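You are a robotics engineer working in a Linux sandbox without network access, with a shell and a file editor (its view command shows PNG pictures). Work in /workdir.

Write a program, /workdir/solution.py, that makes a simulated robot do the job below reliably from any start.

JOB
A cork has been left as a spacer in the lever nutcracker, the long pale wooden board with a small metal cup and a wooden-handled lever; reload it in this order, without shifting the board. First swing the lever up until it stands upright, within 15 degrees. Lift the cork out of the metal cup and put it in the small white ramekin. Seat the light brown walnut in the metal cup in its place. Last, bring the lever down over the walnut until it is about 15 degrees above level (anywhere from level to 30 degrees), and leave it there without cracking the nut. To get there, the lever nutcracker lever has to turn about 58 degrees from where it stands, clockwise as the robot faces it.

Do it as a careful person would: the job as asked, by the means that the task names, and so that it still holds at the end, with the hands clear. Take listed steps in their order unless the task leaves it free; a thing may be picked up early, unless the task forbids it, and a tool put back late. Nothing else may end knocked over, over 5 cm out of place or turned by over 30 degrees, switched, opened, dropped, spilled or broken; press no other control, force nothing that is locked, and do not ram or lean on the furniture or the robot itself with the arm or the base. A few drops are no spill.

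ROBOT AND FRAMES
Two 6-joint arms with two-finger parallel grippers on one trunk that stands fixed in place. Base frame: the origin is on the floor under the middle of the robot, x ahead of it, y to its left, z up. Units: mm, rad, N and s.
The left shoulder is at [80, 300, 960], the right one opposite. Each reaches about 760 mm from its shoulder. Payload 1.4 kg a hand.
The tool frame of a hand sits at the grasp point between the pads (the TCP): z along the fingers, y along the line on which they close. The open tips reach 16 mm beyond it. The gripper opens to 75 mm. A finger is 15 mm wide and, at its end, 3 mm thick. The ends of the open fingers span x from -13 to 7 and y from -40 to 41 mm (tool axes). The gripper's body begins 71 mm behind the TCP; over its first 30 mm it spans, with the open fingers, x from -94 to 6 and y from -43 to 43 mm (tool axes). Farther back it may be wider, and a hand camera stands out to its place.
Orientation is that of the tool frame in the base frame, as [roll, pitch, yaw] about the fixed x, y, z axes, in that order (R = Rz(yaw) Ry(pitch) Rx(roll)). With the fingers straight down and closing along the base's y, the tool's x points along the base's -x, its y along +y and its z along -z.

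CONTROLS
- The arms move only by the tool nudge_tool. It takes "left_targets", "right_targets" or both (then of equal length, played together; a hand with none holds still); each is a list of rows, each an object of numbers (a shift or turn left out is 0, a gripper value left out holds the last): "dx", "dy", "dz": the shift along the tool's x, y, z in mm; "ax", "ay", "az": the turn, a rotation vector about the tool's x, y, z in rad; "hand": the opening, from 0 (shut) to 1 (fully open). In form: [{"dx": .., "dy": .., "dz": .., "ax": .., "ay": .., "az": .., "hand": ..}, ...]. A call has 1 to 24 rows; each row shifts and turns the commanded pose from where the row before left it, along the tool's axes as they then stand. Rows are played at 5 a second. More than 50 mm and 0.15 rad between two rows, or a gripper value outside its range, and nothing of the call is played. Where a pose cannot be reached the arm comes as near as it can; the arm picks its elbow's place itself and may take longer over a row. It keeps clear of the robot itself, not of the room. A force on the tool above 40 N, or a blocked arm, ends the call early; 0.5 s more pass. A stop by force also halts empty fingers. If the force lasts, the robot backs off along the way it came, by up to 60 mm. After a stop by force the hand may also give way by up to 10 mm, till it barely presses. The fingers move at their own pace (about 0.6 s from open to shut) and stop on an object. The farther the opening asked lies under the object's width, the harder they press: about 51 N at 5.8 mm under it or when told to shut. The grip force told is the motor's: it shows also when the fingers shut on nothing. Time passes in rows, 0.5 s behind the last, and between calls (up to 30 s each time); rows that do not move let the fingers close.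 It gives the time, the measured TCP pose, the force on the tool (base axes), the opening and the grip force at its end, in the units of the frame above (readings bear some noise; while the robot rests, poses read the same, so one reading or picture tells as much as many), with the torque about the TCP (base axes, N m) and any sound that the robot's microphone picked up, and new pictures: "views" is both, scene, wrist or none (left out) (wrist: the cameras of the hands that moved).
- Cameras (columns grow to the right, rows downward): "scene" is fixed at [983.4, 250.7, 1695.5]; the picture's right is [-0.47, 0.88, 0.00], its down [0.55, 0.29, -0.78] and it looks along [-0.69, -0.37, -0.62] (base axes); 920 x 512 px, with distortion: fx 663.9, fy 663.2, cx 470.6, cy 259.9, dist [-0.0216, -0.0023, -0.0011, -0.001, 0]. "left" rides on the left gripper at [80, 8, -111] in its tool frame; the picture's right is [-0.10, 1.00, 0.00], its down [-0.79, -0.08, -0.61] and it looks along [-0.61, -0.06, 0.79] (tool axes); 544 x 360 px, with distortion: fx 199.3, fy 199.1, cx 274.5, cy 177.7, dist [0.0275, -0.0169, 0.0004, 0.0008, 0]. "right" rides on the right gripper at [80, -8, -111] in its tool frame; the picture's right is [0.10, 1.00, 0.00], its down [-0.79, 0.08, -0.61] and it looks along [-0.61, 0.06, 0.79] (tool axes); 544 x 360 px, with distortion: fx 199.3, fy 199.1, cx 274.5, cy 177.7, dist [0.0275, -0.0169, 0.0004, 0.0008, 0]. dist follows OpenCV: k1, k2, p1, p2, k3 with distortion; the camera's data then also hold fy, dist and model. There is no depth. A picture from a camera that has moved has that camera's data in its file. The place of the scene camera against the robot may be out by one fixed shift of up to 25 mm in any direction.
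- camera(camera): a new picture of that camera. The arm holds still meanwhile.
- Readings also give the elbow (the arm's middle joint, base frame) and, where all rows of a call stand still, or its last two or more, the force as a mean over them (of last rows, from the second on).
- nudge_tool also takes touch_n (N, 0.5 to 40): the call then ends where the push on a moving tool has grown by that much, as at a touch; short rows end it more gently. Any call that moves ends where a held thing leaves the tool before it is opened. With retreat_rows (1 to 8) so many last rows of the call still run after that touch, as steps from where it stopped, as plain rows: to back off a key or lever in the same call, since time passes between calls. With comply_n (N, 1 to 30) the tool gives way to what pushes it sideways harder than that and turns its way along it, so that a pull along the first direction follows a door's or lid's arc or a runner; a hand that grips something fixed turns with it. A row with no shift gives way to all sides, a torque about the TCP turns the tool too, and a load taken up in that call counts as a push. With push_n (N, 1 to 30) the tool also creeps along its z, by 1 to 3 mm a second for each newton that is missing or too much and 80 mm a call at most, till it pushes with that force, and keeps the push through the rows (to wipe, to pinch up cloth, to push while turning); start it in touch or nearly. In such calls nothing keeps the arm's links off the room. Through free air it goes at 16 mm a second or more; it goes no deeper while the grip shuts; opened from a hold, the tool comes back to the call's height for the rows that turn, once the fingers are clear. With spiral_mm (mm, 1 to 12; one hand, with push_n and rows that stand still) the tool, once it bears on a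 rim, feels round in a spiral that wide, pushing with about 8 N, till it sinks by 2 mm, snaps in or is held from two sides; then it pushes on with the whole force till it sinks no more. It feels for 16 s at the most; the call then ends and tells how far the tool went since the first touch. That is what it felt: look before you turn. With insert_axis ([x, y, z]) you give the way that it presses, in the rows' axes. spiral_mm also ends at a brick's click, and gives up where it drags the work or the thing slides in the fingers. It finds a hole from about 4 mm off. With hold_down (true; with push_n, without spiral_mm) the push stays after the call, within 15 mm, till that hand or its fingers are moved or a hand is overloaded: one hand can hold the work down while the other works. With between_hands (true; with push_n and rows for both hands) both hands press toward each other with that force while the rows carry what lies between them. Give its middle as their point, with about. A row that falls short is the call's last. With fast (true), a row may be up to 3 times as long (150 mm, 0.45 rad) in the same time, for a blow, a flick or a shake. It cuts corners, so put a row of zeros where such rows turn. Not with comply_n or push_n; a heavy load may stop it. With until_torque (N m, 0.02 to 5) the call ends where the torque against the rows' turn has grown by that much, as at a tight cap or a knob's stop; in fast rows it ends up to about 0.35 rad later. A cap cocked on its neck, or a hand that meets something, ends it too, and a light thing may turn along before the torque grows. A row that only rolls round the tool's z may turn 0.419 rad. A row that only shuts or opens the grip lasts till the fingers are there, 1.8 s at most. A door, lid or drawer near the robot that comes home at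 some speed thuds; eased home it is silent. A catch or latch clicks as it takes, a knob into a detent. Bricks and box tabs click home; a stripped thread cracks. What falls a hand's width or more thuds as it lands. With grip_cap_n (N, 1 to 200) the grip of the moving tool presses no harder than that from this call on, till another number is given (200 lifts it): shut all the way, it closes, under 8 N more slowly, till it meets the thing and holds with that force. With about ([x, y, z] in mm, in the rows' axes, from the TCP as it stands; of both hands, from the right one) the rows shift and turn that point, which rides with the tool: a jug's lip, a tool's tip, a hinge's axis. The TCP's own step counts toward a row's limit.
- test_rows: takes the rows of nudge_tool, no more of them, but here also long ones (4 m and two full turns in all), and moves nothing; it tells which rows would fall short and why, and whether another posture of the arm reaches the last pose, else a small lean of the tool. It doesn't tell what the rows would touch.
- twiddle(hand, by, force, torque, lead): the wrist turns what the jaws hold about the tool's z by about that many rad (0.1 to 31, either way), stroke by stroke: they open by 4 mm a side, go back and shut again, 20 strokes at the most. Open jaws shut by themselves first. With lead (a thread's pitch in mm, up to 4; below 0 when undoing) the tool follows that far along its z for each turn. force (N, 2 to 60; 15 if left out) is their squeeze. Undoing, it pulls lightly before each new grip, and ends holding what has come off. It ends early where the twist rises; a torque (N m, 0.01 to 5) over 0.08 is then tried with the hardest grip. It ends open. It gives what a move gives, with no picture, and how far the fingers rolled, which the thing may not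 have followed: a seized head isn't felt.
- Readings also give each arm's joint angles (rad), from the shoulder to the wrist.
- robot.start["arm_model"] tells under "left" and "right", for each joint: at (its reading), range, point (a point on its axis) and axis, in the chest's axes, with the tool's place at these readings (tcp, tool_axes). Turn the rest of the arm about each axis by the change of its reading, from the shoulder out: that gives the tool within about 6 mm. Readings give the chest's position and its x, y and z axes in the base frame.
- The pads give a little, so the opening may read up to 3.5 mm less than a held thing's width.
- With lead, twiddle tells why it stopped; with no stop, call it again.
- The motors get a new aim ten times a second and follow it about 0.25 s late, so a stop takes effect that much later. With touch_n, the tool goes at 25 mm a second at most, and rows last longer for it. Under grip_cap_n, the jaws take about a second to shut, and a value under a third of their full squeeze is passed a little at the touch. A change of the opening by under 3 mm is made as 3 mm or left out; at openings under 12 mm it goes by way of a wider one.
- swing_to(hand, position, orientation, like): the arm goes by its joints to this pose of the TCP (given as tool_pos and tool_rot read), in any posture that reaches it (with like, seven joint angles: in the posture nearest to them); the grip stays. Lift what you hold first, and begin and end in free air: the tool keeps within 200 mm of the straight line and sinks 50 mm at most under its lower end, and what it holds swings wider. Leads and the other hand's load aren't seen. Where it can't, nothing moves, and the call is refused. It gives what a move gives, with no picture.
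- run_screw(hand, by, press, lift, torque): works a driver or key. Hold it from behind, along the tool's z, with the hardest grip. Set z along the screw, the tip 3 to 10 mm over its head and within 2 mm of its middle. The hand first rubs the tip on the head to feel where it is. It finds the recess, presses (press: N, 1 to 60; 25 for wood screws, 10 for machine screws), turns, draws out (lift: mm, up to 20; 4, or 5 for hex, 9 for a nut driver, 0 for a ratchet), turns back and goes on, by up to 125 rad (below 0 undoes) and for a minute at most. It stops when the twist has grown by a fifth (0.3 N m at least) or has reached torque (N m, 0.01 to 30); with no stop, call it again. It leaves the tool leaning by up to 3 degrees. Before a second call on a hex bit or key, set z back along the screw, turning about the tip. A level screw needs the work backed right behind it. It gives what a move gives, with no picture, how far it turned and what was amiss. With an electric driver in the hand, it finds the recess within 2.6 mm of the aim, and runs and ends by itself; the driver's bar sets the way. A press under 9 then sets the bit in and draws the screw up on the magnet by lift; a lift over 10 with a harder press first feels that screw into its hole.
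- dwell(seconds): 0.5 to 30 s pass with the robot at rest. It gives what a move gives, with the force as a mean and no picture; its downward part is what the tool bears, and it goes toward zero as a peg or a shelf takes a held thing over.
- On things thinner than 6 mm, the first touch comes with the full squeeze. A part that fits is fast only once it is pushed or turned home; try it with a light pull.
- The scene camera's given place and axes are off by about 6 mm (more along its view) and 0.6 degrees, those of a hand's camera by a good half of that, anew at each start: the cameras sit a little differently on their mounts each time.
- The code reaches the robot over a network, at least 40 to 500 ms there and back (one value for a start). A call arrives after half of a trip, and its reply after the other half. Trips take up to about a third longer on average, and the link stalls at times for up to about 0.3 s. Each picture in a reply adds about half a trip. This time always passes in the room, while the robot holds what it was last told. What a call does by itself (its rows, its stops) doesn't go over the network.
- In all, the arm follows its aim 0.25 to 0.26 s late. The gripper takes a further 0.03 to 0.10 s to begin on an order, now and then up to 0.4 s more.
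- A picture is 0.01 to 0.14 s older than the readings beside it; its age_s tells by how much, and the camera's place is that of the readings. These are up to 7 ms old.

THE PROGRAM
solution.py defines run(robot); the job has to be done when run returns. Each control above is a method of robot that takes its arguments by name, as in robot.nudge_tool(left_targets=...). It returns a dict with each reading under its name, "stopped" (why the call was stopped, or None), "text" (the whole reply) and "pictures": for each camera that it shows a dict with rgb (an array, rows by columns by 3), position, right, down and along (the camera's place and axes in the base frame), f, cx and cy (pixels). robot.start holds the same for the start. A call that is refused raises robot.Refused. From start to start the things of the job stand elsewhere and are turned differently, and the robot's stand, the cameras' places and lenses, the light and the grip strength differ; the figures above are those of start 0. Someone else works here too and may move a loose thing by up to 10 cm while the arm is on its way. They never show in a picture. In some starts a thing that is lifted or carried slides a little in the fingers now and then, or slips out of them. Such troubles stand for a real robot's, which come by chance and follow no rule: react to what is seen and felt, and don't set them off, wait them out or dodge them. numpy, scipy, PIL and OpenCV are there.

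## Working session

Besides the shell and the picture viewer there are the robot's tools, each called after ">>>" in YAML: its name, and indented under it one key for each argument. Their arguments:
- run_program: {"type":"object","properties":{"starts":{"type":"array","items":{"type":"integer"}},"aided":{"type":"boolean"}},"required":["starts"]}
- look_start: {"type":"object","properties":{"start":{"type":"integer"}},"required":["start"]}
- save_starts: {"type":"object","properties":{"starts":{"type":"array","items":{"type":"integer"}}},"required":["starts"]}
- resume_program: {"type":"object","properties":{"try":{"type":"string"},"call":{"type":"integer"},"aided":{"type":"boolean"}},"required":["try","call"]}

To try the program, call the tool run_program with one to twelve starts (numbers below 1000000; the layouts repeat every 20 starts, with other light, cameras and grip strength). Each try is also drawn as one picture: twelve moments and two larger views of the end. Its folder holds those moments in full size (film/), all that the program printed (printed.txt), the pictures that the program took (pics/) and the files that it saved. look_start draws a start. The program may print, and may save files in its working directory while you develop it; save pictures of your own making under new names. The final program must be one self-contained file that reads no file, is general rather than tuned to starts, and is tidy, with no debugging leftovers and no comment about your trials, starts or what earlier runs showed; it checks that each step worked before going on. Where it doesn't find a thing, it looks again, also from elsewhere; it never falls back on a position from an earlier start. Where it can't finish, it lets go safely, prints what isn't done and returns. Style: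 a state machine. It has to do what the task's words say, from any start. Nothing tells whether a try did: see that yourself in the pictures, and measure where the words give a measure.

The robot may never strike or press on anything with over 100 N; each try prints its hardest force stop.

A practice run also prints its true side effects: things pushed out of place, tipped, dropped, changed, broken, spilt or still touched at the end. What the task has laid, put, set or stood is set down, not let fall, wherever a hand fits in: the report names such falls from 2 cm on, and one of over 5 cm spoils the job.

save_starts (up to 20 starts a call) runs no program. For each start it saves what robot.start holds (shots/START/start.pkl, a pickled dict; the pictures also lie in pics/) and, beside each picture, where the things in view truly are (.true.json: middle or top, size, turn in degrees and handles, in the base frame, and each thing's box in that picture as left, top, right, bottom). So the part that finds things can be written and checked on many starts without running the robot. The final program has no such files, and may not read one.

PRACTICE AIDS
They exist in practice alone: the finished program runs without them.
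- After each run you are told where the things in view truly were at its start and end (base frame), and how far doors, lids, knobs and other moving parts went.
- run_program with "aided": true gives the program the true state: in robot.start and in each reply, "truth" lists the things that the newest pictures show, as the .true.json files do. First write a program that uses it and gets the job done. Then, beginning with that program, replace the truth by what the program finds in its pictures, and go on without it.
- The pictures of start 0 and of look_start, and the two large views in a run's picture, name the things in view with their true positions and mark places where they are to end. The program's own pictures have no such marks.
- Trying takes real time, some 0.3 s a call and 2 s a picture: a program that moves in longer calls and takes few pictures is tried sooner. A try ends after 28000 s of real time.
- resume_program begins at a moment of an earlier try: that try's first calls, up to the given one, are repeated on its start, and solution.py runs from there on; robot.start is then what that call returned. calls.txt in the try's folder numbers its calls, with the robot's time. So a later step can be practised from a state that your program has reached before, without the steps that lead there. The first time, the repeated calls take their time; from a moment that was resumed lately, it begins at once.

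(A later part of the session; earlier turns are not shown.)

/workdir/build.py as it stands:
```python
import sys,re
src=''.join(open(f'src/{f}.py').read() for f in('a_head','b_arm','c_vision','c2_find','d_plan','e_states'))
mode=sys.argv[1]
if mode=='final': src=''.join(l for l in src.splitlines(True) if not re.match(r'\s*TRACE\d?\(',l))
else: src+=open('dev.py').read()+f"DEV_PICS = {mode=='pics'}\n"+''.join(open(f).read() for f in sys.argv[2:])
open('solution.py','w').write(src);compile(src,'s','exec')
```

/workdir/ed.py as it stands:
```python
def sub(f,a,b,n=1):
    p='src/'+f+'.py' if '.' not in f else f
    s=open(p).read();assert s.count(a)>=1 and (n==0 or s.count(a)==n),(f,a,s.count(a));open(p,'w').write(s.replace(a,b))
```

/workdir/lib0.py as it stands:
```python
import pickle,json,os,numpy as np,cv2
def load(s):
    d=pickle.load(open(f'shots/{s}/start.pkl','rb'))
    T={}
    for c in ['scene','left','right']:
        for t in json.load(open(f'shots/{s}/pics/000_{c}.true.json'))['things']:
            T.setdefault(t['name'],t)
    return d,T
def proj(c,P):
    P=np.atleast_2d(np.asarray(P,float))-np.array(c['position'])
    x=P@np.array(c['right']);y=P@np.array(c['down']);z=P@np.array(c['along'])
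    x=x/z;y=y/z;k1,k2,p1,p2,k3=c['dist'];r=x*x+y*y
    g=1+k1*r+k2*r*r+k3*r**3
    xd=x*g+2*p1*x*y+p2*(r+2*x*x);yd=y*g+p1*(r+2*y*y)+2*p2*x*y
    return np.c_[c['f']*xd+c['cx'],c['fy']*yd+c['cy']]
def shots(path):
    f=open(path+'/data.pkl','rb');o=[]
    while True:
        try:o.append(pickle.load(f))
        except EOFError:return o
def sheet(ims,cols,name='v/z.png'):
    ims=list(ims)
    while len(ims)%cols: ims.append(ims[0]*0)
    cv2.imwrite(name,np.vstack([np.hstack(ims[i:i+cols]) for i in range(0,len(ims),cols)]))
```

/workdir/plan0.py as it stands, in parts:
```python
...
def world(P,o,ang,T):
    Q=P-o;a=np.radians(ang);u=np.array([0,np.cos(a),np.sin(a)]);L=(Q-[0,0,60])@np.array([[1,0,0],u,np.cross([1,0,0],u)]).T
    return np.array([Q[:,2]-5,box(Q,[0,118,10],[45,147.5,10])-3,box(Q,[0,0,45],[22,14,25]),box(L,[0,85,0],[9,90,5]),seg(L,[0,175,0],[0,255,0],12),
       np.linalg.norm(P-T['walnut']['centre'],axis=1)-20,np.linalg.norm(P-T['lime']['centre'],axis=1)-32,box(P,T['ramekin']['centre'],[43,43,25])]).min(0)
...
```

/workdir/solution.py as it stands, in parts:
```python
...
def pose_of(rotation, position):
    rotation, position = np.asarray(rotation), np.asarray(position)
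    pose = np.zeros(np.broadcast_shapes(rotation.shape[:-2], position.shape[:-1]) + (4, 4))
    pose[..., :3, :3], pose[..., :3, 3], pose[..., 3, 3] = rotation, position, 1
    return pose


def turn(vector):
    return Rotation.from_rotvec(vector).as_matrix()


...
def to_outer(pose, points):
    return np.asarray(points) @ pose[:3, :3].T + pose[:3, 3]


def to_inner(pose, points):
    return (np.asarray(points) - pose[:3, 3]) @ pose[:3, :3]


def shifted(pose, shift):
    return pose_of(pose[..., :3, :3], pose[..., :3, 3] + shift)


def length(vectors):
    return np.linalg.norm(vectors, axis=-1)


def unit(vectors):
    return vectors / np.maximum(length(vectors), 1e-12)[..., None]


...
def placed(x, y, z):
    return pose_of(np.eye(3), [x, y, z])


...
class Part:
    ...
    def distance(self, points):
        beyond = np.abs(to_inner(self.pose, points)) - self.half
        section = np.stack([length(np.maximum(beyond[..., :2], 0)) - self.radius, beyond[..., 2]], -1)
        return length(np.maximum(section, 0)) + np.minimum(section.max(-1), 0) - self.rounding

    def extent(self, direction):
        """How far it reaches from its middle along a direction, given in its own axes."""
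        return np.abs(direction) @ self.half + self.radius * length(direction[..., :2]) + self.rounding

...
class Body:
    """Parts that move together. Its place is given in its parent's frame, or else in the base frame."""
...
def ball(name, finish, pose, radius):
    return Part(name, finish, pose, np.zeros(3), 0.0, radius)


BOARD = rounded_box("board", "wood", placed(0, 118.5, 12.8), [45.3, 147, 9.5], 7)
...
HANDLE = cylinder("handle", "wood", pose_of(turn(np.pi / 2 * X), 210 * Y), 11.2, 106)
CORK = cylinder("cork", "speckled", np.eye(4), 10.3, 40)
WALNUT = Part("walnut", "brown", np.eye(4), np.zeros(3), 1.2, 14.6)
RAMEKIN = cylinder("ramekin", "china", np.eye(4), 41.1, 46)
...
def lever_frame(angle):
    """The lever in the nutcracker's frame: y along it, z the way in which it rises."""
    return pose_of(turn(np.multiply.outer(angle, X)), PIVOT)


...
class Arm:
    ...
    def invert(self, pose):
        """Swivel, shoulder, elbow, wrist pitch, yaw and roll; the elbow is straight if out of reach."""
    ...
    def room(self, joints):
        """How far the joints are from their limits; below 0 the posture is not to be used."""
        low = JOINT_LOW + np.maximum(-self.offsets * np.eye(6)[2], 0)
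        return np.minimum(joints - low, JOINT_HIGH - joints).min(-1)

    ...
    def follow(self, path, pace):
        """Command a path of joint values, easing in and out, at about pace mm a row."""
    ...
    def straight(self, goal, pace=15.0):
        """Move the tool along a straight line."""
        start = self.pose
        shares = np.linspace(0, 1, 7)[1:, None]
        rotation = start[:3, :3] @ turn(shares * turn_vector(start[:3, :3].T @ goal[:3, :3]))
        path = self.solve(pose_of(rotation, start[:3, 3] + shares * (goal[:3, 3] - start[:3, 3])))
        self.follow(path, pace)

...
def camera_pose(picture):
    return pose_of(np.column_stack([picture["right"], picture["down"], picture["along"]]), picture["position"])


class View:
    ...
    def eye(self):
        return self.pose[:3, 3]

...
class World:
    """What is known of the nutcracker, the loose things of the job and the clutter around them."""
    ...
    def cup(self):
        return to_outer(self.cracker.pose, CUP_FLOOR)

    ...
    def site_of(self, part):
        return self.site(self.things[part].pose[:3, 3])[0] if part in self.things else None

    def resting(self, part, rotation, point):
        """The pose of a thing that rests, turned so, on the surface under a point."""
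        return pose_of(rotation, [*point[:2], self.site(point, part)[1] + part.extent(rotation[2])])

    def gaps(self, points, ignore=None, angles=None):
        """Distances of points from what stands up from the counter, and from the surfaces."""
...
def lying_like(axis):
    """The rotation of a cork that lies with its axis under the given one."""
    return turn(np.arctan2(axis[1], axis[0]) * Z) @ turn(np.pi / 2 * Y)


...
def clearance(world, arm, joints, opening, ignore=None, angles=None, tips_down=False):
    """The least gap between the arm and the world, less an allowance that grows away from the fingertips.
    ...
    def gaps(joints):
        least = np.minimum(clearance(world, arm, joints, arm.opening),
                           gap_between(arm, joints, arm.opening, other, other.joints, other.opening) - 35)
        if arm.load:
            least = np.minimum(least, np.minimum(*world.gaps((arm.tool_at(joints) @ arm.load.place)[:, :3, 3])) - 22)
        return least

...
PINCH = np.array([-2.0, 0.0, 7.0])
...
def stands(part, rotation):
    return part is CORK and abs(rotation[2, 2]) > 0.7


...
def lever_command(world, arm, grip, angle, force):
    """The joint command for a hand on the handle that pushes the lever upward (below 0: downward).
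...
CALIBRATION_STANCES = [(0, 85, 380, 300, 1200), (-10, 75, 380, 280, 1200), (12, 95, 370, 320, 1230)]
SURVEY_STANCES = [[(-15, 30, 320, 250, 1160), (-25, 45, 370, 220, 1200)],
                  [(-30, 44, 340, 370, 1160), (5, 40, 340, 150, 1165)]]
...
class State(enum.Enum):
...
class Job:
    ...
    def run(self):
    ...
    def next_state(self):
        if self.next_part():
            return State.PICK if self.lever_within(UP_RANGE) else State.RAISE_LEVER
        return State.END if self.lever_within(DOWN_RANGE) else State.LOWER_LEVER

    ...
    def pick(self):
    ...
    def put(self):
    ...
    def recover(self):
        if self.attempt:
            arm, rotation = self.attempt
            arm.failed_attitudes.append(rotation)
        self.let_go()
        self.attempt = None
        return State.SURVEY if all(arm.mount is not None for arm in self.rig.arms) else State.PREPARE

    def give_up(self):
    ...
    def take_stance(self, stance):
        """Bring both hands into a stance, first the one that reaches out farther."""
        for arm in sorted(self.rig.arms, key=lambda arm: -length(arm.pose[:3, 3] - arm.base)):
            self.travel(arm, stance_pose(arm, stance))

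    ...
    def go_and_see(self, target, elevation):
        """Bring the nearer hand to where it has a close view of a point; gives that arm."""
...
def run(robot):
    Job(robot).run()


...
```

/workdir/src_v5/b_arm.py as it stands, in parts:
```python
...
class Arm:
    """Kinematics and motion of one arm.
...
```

```bash
cd /workdir && python build.py dev && cat > t_mock.py <<'E'
import sys,time,warnings,copy,traceback
from lib0 import load
import solution as S
from solution import *
np.set_printoptions(suppress=True,precision=0,linewidth=200)
LOG=[]
for n in('TRACE2','TRACE3','TRACE4','TRACE5','TRACE6'): setattr(S,n,lambda *a:None)
S.TRACE=lambda *a:LOG.append(a)
S.print=lambda *a:LOG.append(('PRINT',)+a)
d0,_=load(0)
class Rob:
    class Refused(Exception):pass
    def __init__(s,truth):
        s.start={k:v for k,v in d0.items() if k!='pictures'};s.r=dict(s.start);s.truth=truth;s.held={}
    def pose(s,side): return pose_of(Rotation.from_euler('xyz',s.r[side+'_tool_rot']).as_matrix(),s.r[side+'_tool_pos'])
    def nudge_tool(s,**kw):
        s.r=dict(s.r,stopped=None,text='');w=s.truth
        for side in('left','right'):
            P=s.pose(side)
            for row in kw.get(side+'_targets',[]):
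                v=np.array([row.get(k,0) for k in('dx','dy','dz','ax','ay','az')],float)
                if length(v[:3])>50 or length(v[3:])>.15: raise s.Refused('long')
                P=P@pose_of(turn(v[3:]),v[:3])
                if 'hand' in row:
                    o=row['hand']*75
                    if side in s.held:
                        part,place=s.held.pop(side);q=P@place
                        w.things[part]=Body([part],w.resting(part,np.eye(3) if part is WALNUT or stands(part,q) else lying_like(q[:3,2]),q[:3,3]))
                    elif o==0:
                        for part in(CORK,WALNUT):
                            if part in w.things and length(w.things[part].pose[:3,3]-to_outer(P,PINCH))<20:
                                s.held[side]=part,np.linalg.inv(P)@w.things.pop(part).pose;o=21 if part is CORK else 31
                        if HANDLE.distance(to_inner(w.lever.pose,P[:3,3]))<5:o=22
                    s.r[side+'_width']=o
            s.r[side+'_tool_pos'],s.r[side+'_tool_rot']=P[:3,3],Rotation.from_matrix(P[:3,:3]).as_euler('xyz')
        return s.r
class J(Job):
    def prepare(s):
        for a in s.rig.arms:
            a.mount=np.linalg.inv(a.read_pose)@camera_pose(d0['pictures'][a.side]);a.straight(shifted(a.pose,125*Z),40)
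        for st in CALIBRATION_STANCES:s.take_stance(st)
        return State.SURVEY
    def survey(s):
        for st in SURVEY_STANCES[0]:s.take_stance(st)
        t=s.rig.robot.truth;s.world=w=World(t.cracker.place);w.lever.place=t.lever.place;w.things={p:Body([p],b.pose) for p,b in t.things.items()};w.clutter=t.clutter
        return s.next_state()
    def observe(s,arm,watched=None):
        t=s.rig.robot.truth
        if watched in s.world.things: s.world.things[watched]=Body([watched],t.things[watched].pose)
    def look_into_ramekin(s):
        s.go_and_see(s.world.things[RAMEKIN].pose[:3,3],60);t=s.rig.robot.truth
        return t.things[CORK] if t.site_of(CORK)=='ramekin' else None
    def track_board(s,*a):pass
    def swing_lever(s,arm,target,board):
        w=s.world;grip=np.linalg.inv(w.lever.pose)@arm.pose
        js=np.array([lever_command(w,arm,grip,a,0) for a in np.linspace(w.angle,target,8)])
        LOG.append(('swing',arm.room(js).min(),clearance(w,arm,js,22,angles=[]).min()))
        arm.follow(js,30);w.lever.place=s.rig.robot.truth.lever.place=lever_frame(target)
def layout(seed):
    r=np.random.default_rng(seed)
    w=World(pose_of(turn(r.normal(0,.01)*Z),[r.choice([510,560,560,610,660]),r.uniform(-280,-40),910]));w.lever.place=lever_frame(np.radians(30))
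    w.clutter=[ball('c','',placed(*(w.cracker.pose[:3,3]+[-40,-254,20])),32)]
    w.things[CORK]=Body([CORK],w.resting(CORK,np.eye(3),w.cup))
    for part,lo,hi,gap in((RAMEKIN,(-135,200),(90,420),15),(WALNUT,(-165,-240),(30,80),15)):
        while 1:
            p=np.r_[w.cup[:2]+r.uniform(lo,hi),925]
            if seed%2: p[:2]+=unit(r.normal(size=2))*r.uniform(0,100)
            if -165<p[0]-w.cup[0]<95 and min(BOARD.distance(to_inner(w.cracker.pose,p)),w.gaps(p)[0])>part.extent(X)+gap:break
        w.things[part]=Body([part],w.resting(part,np.eye(3),p))
    return w
if __name__=='__main__':
  for seed in eval(sys.argv[1]):
    w=layout(seed);LOG.clear();t=time.time();head=f"{seed} cup {w.cup[:2]} ram {w.things[RAMEKIN].pose[:2,3]-w.cup[:2]} wal {w.things[WALNUT].pose[:2,3]-w.cup[:2]}"
    try:J(Rob(w)).run()
    except Exception: LOG.append(('PRINT',traceback.format_exc()))
    ok=w.site_of(CORK)=='ramekin' and w.site_of(WALNUT)=='cup' and w.angle<.4
    print(head,'OK' if ok else 'FAIL','hold',min([l[1].min() for l in LOG if l[0]=='hold'],default=0).__round__(),'swing',[(round(float(l[1]),2),round(l[2])) for l in LOG if l[0]=='swing'],'pick',[round(max(l[4].max(),-99)) for l in LOG if l[0]=='pick'],list(dict.fromkeys(l[1] for l in LOG if l[0]=='PRINT')),f'{time.time()-t:.0f}s',flush=True)
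    if len(sys.argv)>2:
        for l in LOG:print('    ',*l)
E
export OMP_NUM_THREADS=1 OPENBLAS_NUM_THREADS=1; (timeout 500 python t_mock.py 'range(0,60,2)' > v/a.txt 2>&1 & timeout 500 python t_mock.py 'range(1,60,2)' > v/b.txt 2>&1; wait); cut -c1-260 v/a.txt v/b.txt
```

```text
0 cup [ 560. -232.] ram [-131.  379.] wal [-164.   34.] FAIL hold 28 swing [] pick [] ['RAISE_LEVER: the left hand does not rest on the board', 'Could not finish. Not done, or not seen to be done: the cork in the ramekin; the walnut in the cup; the lever down 
2 cup [510. -47.] ram [-114.  332.] wal [ -23. -180.] FAIL hold 30 swing [] pick [] ['RAISE_LEVER: the left hand does not rest on the board', 'Could not finish. Not done, or not seen to be done: the cork in the ramekin; the walnut in the cup; the lever down ov
4 cup [660.  -8.] ram [-117.  334.] wal [-92.  17.] FAIL hold 27 swing [] pick [] ['RAISE_LEVER: the left hand does not rest on the board', 'Could not finish. Not done, or not seen to be done: the cork in the ramekin; the walnut in the cup; the lever down over
6 cup [ 560. -153.] ram [-51. 417.] wal [-101.  -22.] FAIL hold 29 swing [] pick [] ['RAISE_LEVER: the left hand does not rest on the board', 'Could not finish. Not done, or not seen to be done: the cork in the ramekin; the walnut in the cup; the lever down ov
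8 cup [ 561. -166.] ram [ 42. 391.] wal [ -89. -100.] FAIL hold 28 swing [] pick [] ['RAISE_LEVER: the left hand does not rest on the board', 'Could not finish. Not done, or not seen to be done: the cork in the ramekin; the walnut in the cup; the lever down ov
10 cup [560. -43.] ram [-101.  313.] wal [-138.  -20.] FAIL hold 22 swing [] pick [] ['RAISE_LEVER: the left hand does not rest on the board', 'Could not finish. Not done, or not seen to be done: the cork in the ramekin; the walnut in the cup; the lever down o
12 cup [ 660. -197.] ram [-95. 277.] wal [-120.  -25.] FAIL hold 3 swing [] pick [] ['RAISE_LEVER: the left hand does not rest on the board', 'Could not finish. Not done, or not seen to be done: the cork in the ramekin; the walnut in the cup; the lever down ov
14 cup [610. -73.] ram [ 59. 341.] wal [-153.  -33.] FAIL hold 28 swing [] pick [] ['RAISE_LEVER: the left hand does not rest on the board', 'Could not finish. Not done, or not seen to be done: the cork in the ramekin; the walnut in the cup; the lever down ove
16 cup [ 660. -219.] ram [-57. 337.] wal [-161.   40.] FAIL hold 13 swing [] pick [] ['RAISE_LEVER: the left hand does not rest on the board', 'Could not finish. Not done, or not seen to be done: the cork in the ramekin; the walnut in the cup; the lever down o
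18 cup [ 560. -175.] ram [-116.  413.] wal [-141. -140.] FAIL hold 29 swing [] pick [] ['RAISE_LEVER: the left hand does not rest on the board', 'Could not finish. Not done, or not seen to be done: the cork in the ramekin; the walnut in the cup; the lever down
20 cup [ 560. -213.] ram [-17. 290.] wal [-151. -208.] FAIL hold 10 swing [] pick [] ['RAISE_LEVER: the left hand does not rest on the board', 'Could not finish. Not done, or not seen to be done: the cork in the ramekin; the walnut in the cup; the lever down o
22 cup [ 611. -221.] ram [ 12. 301.] wal [  -2. -224.] FAIL hold 17 swing [] pick [] ['RAISE_LEVER: the left hand does not rest on the board', 'Could not finish. Not done, or not seen to be done: the cork in the ramekin; the walnut in the cup; the lever down o
24 cup [ 609. -104.] ram [-21. 324.] wal [-148.   -2.] FAIL hold 13 swing [] pick [] ['RAISE_LEVER: the left hand does not rest on the board', 'Could not finish. Not done, or not seen to be done: the cork in the ramekin; the walnut in the cup; the lever down o
26 cup [ 561. -226.] ram [ 25. 379.] wal [-132.  -63.] FAIL hold 28 swing [] pick [] ['RAISE_LEVER: the left hand does not rest on the board', 'Could not finish. Not done, or not seen to be done: the cork in the ramekin; the walnut in the cup; the lever down o
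28 cup [560. -58.] ram [-128.  211.] wal [-101.   40.] FAIL hold 29 swing [] pick [] ['RAISE_LEVER: the left hand does not rest on the board', 'Could not finish. Not done, or not seen to be done: the cork in the ramekin; the walnut in the cup; the lever down o
30 cup [ 609. -220.] ram [ -2. 372.] wal [   4. -136.] FAIL hold 28 swing [] pick [] ['RAISE_LEVER: the left hand does not rest on the board', 'Could not finish. Not done, or not seen to be done: the cork in the ramekin; the walnut in the cup; the lever down o
32 cup [ 660. -151.] ram [-62. 351.] wal [ -75. -139.] FAIL hold 20 swing [] pick [] ['RAISE_LEVER: the left hand does not rest on the board', 'Could not finish. Not done, or not seen to be done: the cork in the ramekin; the walnut in the cup; the lever down o
34 cup [ 510. -184.] ram [ 11. 307.] wal [-130.   38.] FAIL hold 17 swing [] pick [] ['RAISE_LEVER: the left hand does not rest on the board', 'Could not finish. Not done, or not seen to be done: the cork in the ramekin; the walnut in the cup; the lever down o
36 cup [560. -27.] ram [-44. 350.] wal [   6. -161.] FAIL hold 22 swing [] pick [] ['RAISE_LEVER: the left hand does not rest on the board', 'Could not finish. Not done, or not seen to be done: the cork in the ramekin; the walnut in the cup; the lever down ove
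38 cup [559. -69.] ram [  8. 405.] wal [-157.   27.] FAIL hold 29 swing [] pick [] ['RAISE_LEVER: the left hand does not rest on the board', 'Could not finish. Not done, or not seen to be done: the cork in the ramekin; the walnut in the cup; the lever down ove
40 cup [510. -16.] ram [-122.  352.] wal [-99. -47.] FAIL hold 29 swing [] pick [] ['RAISE_LEVER: the left hand does not rest on the board', 'Could not finish. Not done, or not seen to be done: the cork in the ramekin; the walnut in the cup; the lever down ove
42 cup [610. -36.] ram [ 85. 367.] wal [ -12. -199.] FAIL hold 29 swing [] pick [] ['RAISE_LEVER: the left hand does not rest on the board', 'Could not finish. Not done, or not seen to be done: the cork in the ramekin; the walnut in the cup; the lever down ove
44 cup [ 659. -145.] ram [-59. 349.] wal [-85.  61.] FAIL hold 20 swing [] pick [] ['RAISE_LEVER: the left hand does not rest on the board', 'Could not finish. Not done, or not seen to be done: the cork in the ramekin; the walnut in the cup; the lever down ove
46 cup [ 560. -177.] ram [  5. 405.] wal [-148.  -39.] FAIL hold 29 swing [] pick [] ['RAISE_LEVER: the left hand does not rest on the board', 'Could not finish. Not done, or not seen to be done: the cork in the ramekin; the walnut in the cup; the lever down o
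48 cup [ 560. -119.] ram [ 21. 344.] wal [-124. -206.] FAIL hold 24 swing [] pick [] ['RAISE_LEVER: the left hand does not rest on the board', 'Could not finish. Not done, or not seen to be done: the cork in the ramekin; the walnut in the cup; the lever down o
50 cup [ 610. -111.] ram [-10. 289.] wal [-113.   76.] FAIL hold 11 swing [] pick [] ['RAISE_LEVER: the left hand does not rest on the board', 'Could not finish. Not done, or not seen to be done: the cork in the ramekin; the walnut in the cup; the lever down o
52 cup [ 560. -117.] ram [-134.  321.] wal [  24. -113.] FAIL hold 29 swing [] pick [] ['RAISE_LEVER: the left hand does not rest on the board', 'Could not finish. Not done, or not seen to be done: the cork in the ramekin; the walnut in the cup; the lever down
54 cup [ 560. -223.] ram [-33. 347.] wal [-140.   56.] FAIL hold 21 swing [] pick [] ['RAISE_LEVER: the left hand does not rest on the board', 'Could not finish. Not done, or not seen to be done: the cork in the ramekin; the walnut in the cup; the lever down o
56 cup [560.  -7.] ram [ 28. 320.] wal [-119.  -46.] FAIL hold 21 swing [] pick [] ['RAISE_LEVER: the left hand does not rest on the board', 'Could not finish. Not done, or not seen to be done: the cork in the ramekin; the walnut in the cup; the lever down ove
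58 cup [ 560. -184.] ram [-88. 386.] wal [-138. -142.] FAIL hold 29 swing [] pick [] ['RAISE_LEVER: the left hand does not rest on the board', 'Could not finish. Not done, or not seen to be done: the cork in the ramekin; the walnut in the cup; the lever down o
1 cup [ 610. -207.] ram [ 83. 269.] wal [-124. -205.] FAIL hold 29 swing [] pick [] ['RAISE_LEVER: the left hand does not rest on the board', 'Could not finish. Not done, or not seen to be done: the cork in the ramekin; the walnut in the cup; the lever down ov
3 cup [509. -50.] ram [-44. 413.] wal [ -29. -116.] FAIL hold 30 swing [] pick [] ['RAISE_LEVER: the left hand does not rest on the board', 'Could not finish. Not done, or not seen to be done: the cork in the ramekin; the walnut in the cup; the lever down over
5 cup [ 510. -118.] ram [-115.  377.] wal [-103. -167.] FAIL hold 29 swing [] pick [] ['RAISE_LEVER: the left hand does not rest on the board', 'Could not finish. Not done, or not seen to be done: the cork in the ramekin; the walnut in the cup; the lever down 
7 cup [610. -56.] ram [ 65. 318.] wal [ -42. -149.] FAIL hold 28 swing [] pick [] ['RAISE_LEVER: the left hand does not rest on the board', 'Could not finish. Not done, or not seen to be done: the cork in the ramekin; the walnut in the cup; the lever down over
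9 cup [660. -97.] ram [-27. 421.] wal [-160. -100.] FAIL hold 28 swing [] pick [] ['RAISE_LEVER: the left hand does not rest on the board', 'Could not finish. Not done, or not seen to be done: the cork in the ramekin; the walnut in the cup; the lever down over
11 cup [610. -98.] ram [-137.  242.] wal [ 86. -45.] FAIL hold 29 swing [] pick [] ['RAISE_LEVER: the left hand does not rest on the board', 'Could not finish. Not done, or not seen to be done: the cork in the ramekin; the walnut in the cup; the lever down ove
13 cup [659. -47.] ram [ 76. 411.] wal [-89.  15.] FAIL hold 28 swing [] pick [] ['RAISE_LEVER: the left hand does not rest on the board', 'Could not finish. Not done, or not seen to be done: the cork in the ramekin; the walnut in the cup; the lever down over 
15 cup [ 561. -105.] ram [ 42. 385.] wal [-154.   -4.] FAIL hold 28 swing [] pick [] ['RAISE_LEVER: the left hand does not rest on the board', 'Could not finish. Not done, or not seen to be done: the cork in the ramekin; the walnut in the cup; the lever down o
17 cup [ 510. -108.] ram [ 69. 344.] wal [ -19. -119.] FAIL hold 29 swing [] pick [] ['RAISE_LEVER: the left hand does not rest on the board', 'Could not finish. Not done, or not seen to be done: the cork in the ramekin; the walnut in the cup; the lever down o
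19 cup [ 560. -176.] ram [-99. 425.] wal [-78. 119.] FAIL hold 29 swing [] pick [] ['RAISE_LEVER: the left hand does not rest on the board', 'Could not finish. Not done, or not seen to be done: the cork in the ramekin; the walnut in the cup; the lever down ove
21 cup [560. -72.] ram [-123.  331.] wal [89. 50.] FAIL hold 29 swing [] pick [] ['RAISE_LEVER: the left hand does not rest on the board', 'Could not finish. Not done, or not seen to be done: the cork in the ramekin; the walnut in the cup; the lever down over 
23 cup [ 560. -211.] ram [-129.  352.] wal [ -97. -209.] FAIL hold 29 swing [] pick [] ['RAISE_LEVER: the left hand does not rest on the board', 'Could not finish. Not done, or not seen to be done: the cork in the ramekin; the walnut in the cup; the lever down
25 cup [ 660. -190.] ram [-137.  230.] wal [  45. -138.] FAIL hold 18 swing [] pick [] ['RAISE_LEVER: the left hand does not rest on the board', 'Could not finish. Not done, or not seen to be done: the cork in the ramekin; the walnut in the cup; the lever down
27 cup [ 560. -213.] ram [-75. 390.] wal [-139.  -18.] FAIL hold 29 swing [] pick [] ['RAISE_LEVER: the left hand does not rest on the board', 'Could not finish. Not done, or not seen to be done: the cork in the ramekin; the walnut in the cup; the lever down o
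29 cup [ 560. -117.] ram [-98. 259.] wal [-130.  104.] FAIL hold 29 swing [] pick [] ['RAISE_LEVER: the left hand does not rest on the board', 'Could not finish. Not done, or not seen to be done: the cork in the ramekin; the walnut in the cup; the lever down o
31 cup [560. -81.] ram [-23. 366.] wal [  84. -104.] FAIL hold 29 swing [] pick [] ['RAISE_LEVER: the left hand does not rest on the board', 'Could not finish. Not done, or not seen to be done: the cork in the ramekin; the walnut in the cup; the lever down ove
33 cup [560. -24.] ram [-24. 324.] wal [-135.  -81.] FAIL hold 13 swing [] pick [] ['RAISE_LEVER: the left hand does not rest on the board', 'Could not finish. Not done, or not seen to be done: the cork in the ramekin; the walnut in the cup; the lever down ove
35 cup [660. -18.] ram [-66. 292.] wal [-121. -164.] FAIL hold 13 swing [] pick [] ['RAISE_LEVER: the left hand does not rest on the board', 'Could not finish. Not done, or not seen to be done: the cork in the ramekin; the walnut in the cup; the lever down ove
37 cup [ 610. -225.] ram [-114.  237.] wal [  16. -184.] FAIL hold 23 swing [] pick [] ['RAISE_LEVER: the left hand does not rest on the board', 'Could not finish. Not done, or not seen to be done: the cork in the ramekin; the walnut in the cup; the lever down
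39 cup [ 560. -209.] ram [-52. 345.] wal [-143.  -73.] FAIL hold 23 swing [] pick [] ['RAISE_LEVER: the left hand does not rest on the board', 'Could not finish. Not done, or not seen to be done: the cork in the ramekin; the walnut in the cup; the lever down o
41 cup [ 660. -212.] ram [-76. 366.] wal [  -3. -113.] FAIL hold 26 swing [] pick [] ['RAISE_LEVER: the left hand does not rest on the board', 'Could not finish. Not done, or not seen to be done: the cork in the ramekin; the walnut in the cup; the lever down o
43 cup [ 560. -237.] ram [ 80. 330.] wal [-55. -99.] FAIL hold 28 swing [] pick [] ['RAISE_LEVER: the left hand does not rest on the board', 'Could not finish. Not done, or not seen to be done: the cork in the ramekin; the walnut in the cup; the lever down ove
45 cup [610. -59.] ram [ 74. 366.] wal [-87. -98.] FAIL hold 28 swing [] pick [] ['RAISE_LEVER: the left hand does not rest on the board', 'Could not finish. Not done, or not seen to be done: the cork in the ramekin; the walnut in the cup; the lever down over 
47 cup [ 560. -130.] ram [-19. 295.] wal [  60. -153.] FAIL hold 11 swing [] pick [] ['RAISE_LEVER: the left hand does not rest on the board', 'Could not finish. Not done, or not seen to be done: the cork in the ramekin; the walnut in the cup; the lever down o
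49 cup [ 660. -148.] ram [ 40. 399.] wal [  -8. -228.] FAIL hold 28 swing [] pick [] ['RAISE_LEVER: the left hand does not rest on the board', 'Could not finish. Not done, or not seen to be done: the cork in the ramekin; the walnut in the cup; the lever down o
51 cup [ 660. -181.] ram [-144.  330.] wal [-94. -72.] FAIL hold 23 swing [] pick [] ['RAISE_LEVER: the left hand does not rest on the board', 'Could not finish. Not done, or not seen to be done: the cork in the ramekin; the walnut in the cup; the lever down o
53 cup [ 610. -163.] ram [ 59. 420.] wal [ -81. -123.] FAIL hold 29 swing [] pick [] ['RAISE_LEVER: the left hand does not rest on the board', 'Could not finish. Not done, or not seen to be done: the cork in the ramekin; the walnut in the cup; the lever down o
55 cup [ 610. -190.] ram [-80. 403.] wal [-151.  -79.] FAIL hold 29 swing [] pick [] ['RAISE_LEVER: the left hand does not rest on the board', 'Could not finish. Not done, or not seen to be done: the cork in the ramekin; the walnut in the cup; the lever down o
57 cup [660. -40.] ram [-136.  206.] wal [-140. -131.] FAIL hold 25 swing [] pick [] ['RAISE_LEVER: the left hand does not rest on the board', 'Could not finish. Not done, or not seen to be done: the cork in the ramekin; the walnut in the cup; the lever down o
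59 cup [ 610. -214.] ram [-146.  226.] wal [-135.   64.] FAIL hold 29 swing [] pick [] ['RAISE_LEVER: the left hand does not rest on the board', 'Could not finish. Not done, or not seen to be done: the cork in the ramekin; the walnut in the cup; the lever down
```

```bash
cd /workdir && python - <<'E'
from ed import sub
sub('t_mock.py','def layout(seed):','''_pr=Arm.pressing
def _pressing(s,pose,force,point):
    return _pr(s,pose,force*(.01 if sys._getframe(1).f_code.co_name=='move_lever' else 1),point)
Arm.pressing=_pressing
def layout(seed):''')
sub('t_mock.py',"    print(head,","    if ok and not any(l[0]=='PRINT' or (l[0]=='pick' and l[4].max()<-2) or (l[0]=='hold' and l[1].min()<2) or (l[0]=='swing' and (l[1]<-.02 or l[2]<5)) for l in LOG): print('.',end='',flush=True)\n    else: print('\\n'+head,")
E
export OMP_NUM_THREADS=1 OPENBLAS_NUM_THREADS=1; (timeout 560 python t_mock.py 'range(0,160,2)' > v/a.txt 2>&1 & timeout 560 python t_mock.py 'range(1,160,2)' > v/b.txt 2>&1; wait); cut -c1-230 v/a.txt | head -24; echo; cut -c1-230 v/b.txt | head -24
```

```text
......
12 cup [ 660. -197.] ram [-95. 277.] wal [-120.  -25.] OK hold 2 swing [(0.44, 38), (0.44, 36)] pick [2, 4] [] 2s
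.
16 cup [ 660. -219.] ram [-57. 337.] wal [-161.   40.] OK hold -1 swing [(0.44, 39), (0.44, 37)] pick [-4, 10, 7] [] 3s
..
22 cup [ 611. -221.] ram [ 12. 301.] wal [  -2. -224.] OK hold 0 swing [(0.37, 42), (0.37, 39)] pick [-4, 8, 15] [] 3s
.
26 cup [ 561. -226.] ram [ 25. 379.] wal [-132.  -63.] OK hold 19 swing [(0.32, 42), (0.32, 39)] pick [-4, 10, 15] [] 4s
.
30 cup [ 609. -220.] ram [ -2. 372.] wal [   4. -136.] OK hold 14 swing [(0.37, 42), (0.37, 39)] pick [-4, 10, 15] [] 4s

32 cup [ 660. -151.] ram [-62. 351.] wal [ -75. -139.] OK hold 3 swing [(0.45, 36), (0.45, 33)] pick [-4, 10, -1] [] 3s
....
42 cup [610. -36.] ram [ 85. 367.] wal [ -12. -199.] OK hold 17 swing [(0.38, 31), (0.38, 28)] pick [2, -2] [] 3s

44 cup [ 659. -145.] ram [-59. 349.] wal [-85.  61.] OK hold 4 swing [(0.45, 36), (0.45, 33)] pick [-4, 10, -1] [] 3s
.......
60 cup [ 560. -229.] ram [ 88. 390.] wal [  28. -114.] OK hold 24 swing [(0.49, 48), (0.32, 39)] pick [-4, 7, 15] [] 6s
.
64 cup [ 660. -226.] ram [-63. 389.] wal [-149.   75.] OK hold 2 swing [(0.44, 40), (0.44, 37)] pick [-4, 10, 7] [] 3s
........
82 cup [ 609. -190.] ram [ 86. 290.] wal [  18. -168.] OK hold 17 swing [(0.37, 42), (0.37, 39)] pick [-13, -7, 15] [] 5s
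..
88 cup [660. -77.] ram [ 20. 346.] wal [-141. -185.] OK hold 3 swing [(0.47, 29), (0.47, 25)] pick [-7, 6, -3] [] 4s


1 cup [ 610. -207.] ram [ 83. 269.] wal [-124. -205.] OK hold 17 swing [(0.37, 42), (0.37, 39)] pick [-15, -9, 15] [] 3s
...
9 cup [660. -97.] ram [-27. 421.] wal [-160. -100.] OK hold 9 swing [(0.46, 31), (0.46, 27)] pick [-5, 10, -2] [] 4s

11 cup [610. -98.] ram [-137.  242.] wal [ 86. -45.] FAIL hold 29 swing [(0.37, 37)] pick [2, -23, -23, -23, -23, -23, -23, -23, -23, -23, -23, -23] ['PICK: no hand can bring the walnut to its place', 'Could not finish. Not done, 

13 cup [659. -47.] ram [ 76. 411.] wal [-89.  15.] OK hold 10 swing [(0.46, 26), (0.41, 22)] pick [-9, -1] [] 3s
...
21 cup [560. -72.] ram [-123.  331.] wal [89. 50.] OK hold 24 swing [(0.3, 40), (0.3, 36)] pick [4, -3] [] 5s
......
35 cup [660. -18.] ram [-66. 292.] wal [-121. -164.] OK hold 1 swing [(0.18, 23), (0.05, 13)] pick [0, -6] [] 2s
..
41 cup [ 660. -212.] ram [-76. 366.] wal [  -3. -113.] OK hold -1 swing [(0.44, 39), (0.44, 36)] pick [-4, 10, 5] [] 3s

43 cup [ 560. -237.] ram [ 80. 330.] wal [-55. -99.] OK hold 17 swing [(0.48, 48), (0.31, 39)] pick [-4, 7, 15] [] 3s
..
49 cup [ 660. -148.] ram [ 40. 399.] wal [  -8. -228.] OK hold 10 swing [(0.45, 36), (0.45, 33)] pick [-6, 3, -2] [] 4s

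51 cup [ 660. -181.] ram [-144.  330.] wal [-94. -72.] OK hold 2 swing [(0.44, 37), (0.44, 34)] pick [1, 3] [] 2s

53 cup [ 610. -163.] ram [ 59. 420.] wal [ -81. -123.] OK hold 17 swing [(0.37, 41), (0.37, 39)] pick [-4, 7, 15] [] 5s

55 cup [ 610. -190.] ram [-80. 403.] wal [-151.  -79.] OK hold 17 swing [(0.37, 42), (0.37, 39)] pick [-4, 12, 15] [] 4s
```

```bash
cd /workdir && grep -hE "FAIL|\['" v/a.txt v/b.txt | sed -E 's/swing \[[^]]*\] //' | cut -c1-250; tail -c 200 v/a.txt; echo; tail -c 200 v/b.txt
```

```text
158 cup [509. -99.] ram [ -1. 364.] wal [  27. -129.] OK hold 16 pick [6, 15, 15] ['PUT: there is no clear way for the right arm'] 13s
11 cup [610. -98.] ram [-137.  242.] wal [ 86. -45.] FAIL hold 29 pick [2, -23, -23, -23, -23, -23, -23, -23, -23, -23, -23, -23] ['PICK: no hand can bring the walnut to its place', 'Could not finish. Not done, or not seen to be done: the walnut in t
97 cup [ 510. -117.] ram [-19. 335.] wal [  26. -219.] OK hold 12 pick [5, 15, 15, 13, 9] ['PUT: there is no clear way for the right arm'] 34s
129 cup [510. -26.] ram [ 36. 352.] wal [  16. -144.] OK hold 13 pick [8, 15, 15] ['PUT: there is no clear way for the right arm'] 13s
pick [-4, 11, 15] [] 3s
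..........
158 cup [509. -99.] ram [ -1. 364.] wal [  27. -129.] OK hold 16 swing [(0.53, 45), (0.5, 41)] pick [6, 15, 15] ['PUT: there is no clear way for the right arm'] 13s

. -138.] OK hold -3 swing [(0.45, 36), (0.45, 33)] pick [-4, 10, -1] [] 4s

157 cup [ 660. -147.] ram [-126.  335.] wal [ -97. -183.] OK hold 3 swing [(0.45, 36), (0.45, 32)] pick [-4, 12, -1] [] 3s
.
```

```bash
cd /workdir && python - <<'E'
from ed import sub
sub('a_head','''lever down.

Lengths''','''lever down.

The state machine (Job) goes PREPARE, SURVEY, RAISE_LEVER, then PICK and PUT for the cork and for the
walnut, LOWER_LEVER, and SURVEY as a last check. A step that fails leads to RECOVER and a new SURVEY;
too many of them lead to GIVE_UP. Things and hands are located by fitting simple solids to the pictures.

Lengths''')
sub('a_head','''USUAL_COUNTER_HEIGHT = 910.0
BOARD_TOP = 22.0''','''# The height at which the search for the board begins; the pictures then correct it.
USUAL_COUNTER_HEIGHT = 910.0

BOARD_TOP = 22.0''')
sub('b_arm','''JOINT_STIFFNESS =''','''# N mm for each rad; then how far a command leads the reading when a joint begins to move, usually and at most.
JOINT_STIFFNESS =''')
sub('c2_find','''LOAD_PLAY = (1.5''','''# How far a load may have slid and turned in the fingers, and how far a hand may be from its reckoned pose.
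LOAD_PLAY = (1.5''')
sub('d_plan','''PINCH = np.array([-2.0, 0.0, 7.0])
RELAY_COST = 7.0''','''# Where the pads pinch a loose thing, in the tool's frame.
PINCH = np.array([-2.0, 0.0, 7.0])
# The merit that is lost by setting a thing on the counter for the other hand.
RELAY_COST = 7.0''')
sub('b_arm','''    def invert(self, pose):''','''    def invert(self, pose):''')
sub('e_states','''    def pick(self):
''','''    def pick(self):
        """Take the next thing with the hand that suits best, and lift it clear."""
''')
sub('e_states','''    def put(self):
''','''    def put(self):
        """Set the carried thing down, and look whether it is there."""
''')
sub('e_states','''    def recover(self):
''','''    def recover(self):
        """Note the attitude in which a step has failed, and free the hands."""
''')
sub('e_states','''    def give_up(self):
''','''    def give_up(self):
        """Free the hands, bring them to rest and tell what is left undone."""
''')
E
python build.py final && python tidy.py && grep -n "#" solution.py | grep -v -- "-----" && grep -nE "open\(|import|truth" solution.py && cp solution.py final_v1.py
```

```text
1612 lines
159:# The height at which the search for the board begins; the pictures then correct it.
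180:# N mm for each rad; then how far a command leads the reading when a joint begins to move, usually and at most.
185:# A finger's cross sections: tool z, tool x of its back edge, thickness. Its front edge is straight.
562:            # At a grazing angle its top mirrors the room, so that its far edges do not show.
786:# The least evidence of a thing: on the counter, against the board's like colour, and where it is expected.
788:# The least saturation of a thing's brown, and the least share of it that is so.
790:# How far behind the cup the free counter ends.
875:# How far a load may have slid and turned in the fingers, and how far a hand may be from its reckoned pose.
913:        # A mottled or glaring outline tells the bearing well, but not the distance.
984:    # A load stays over the counter.
1014:# How far, in degrees, a held thing is tipped between any two of these attitudes.
1016:# Where the pads pinch a loose thing, in the tool's frame.
1018:# The merit that is lost by setting a thing on the counter for the other hand.
1195:# Stances of the left hand, mirrored for the right one: heading and tilt in degrees, and the TCP's place.
10:import enum
11:import functools
12:import itertools
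13:from dataclasses import dataclass, replace
15:import cv2
16:import numpy as np
17:from scipy.spatial.distance import cdist
18:from scipy.spatial.transform import Rotation
```

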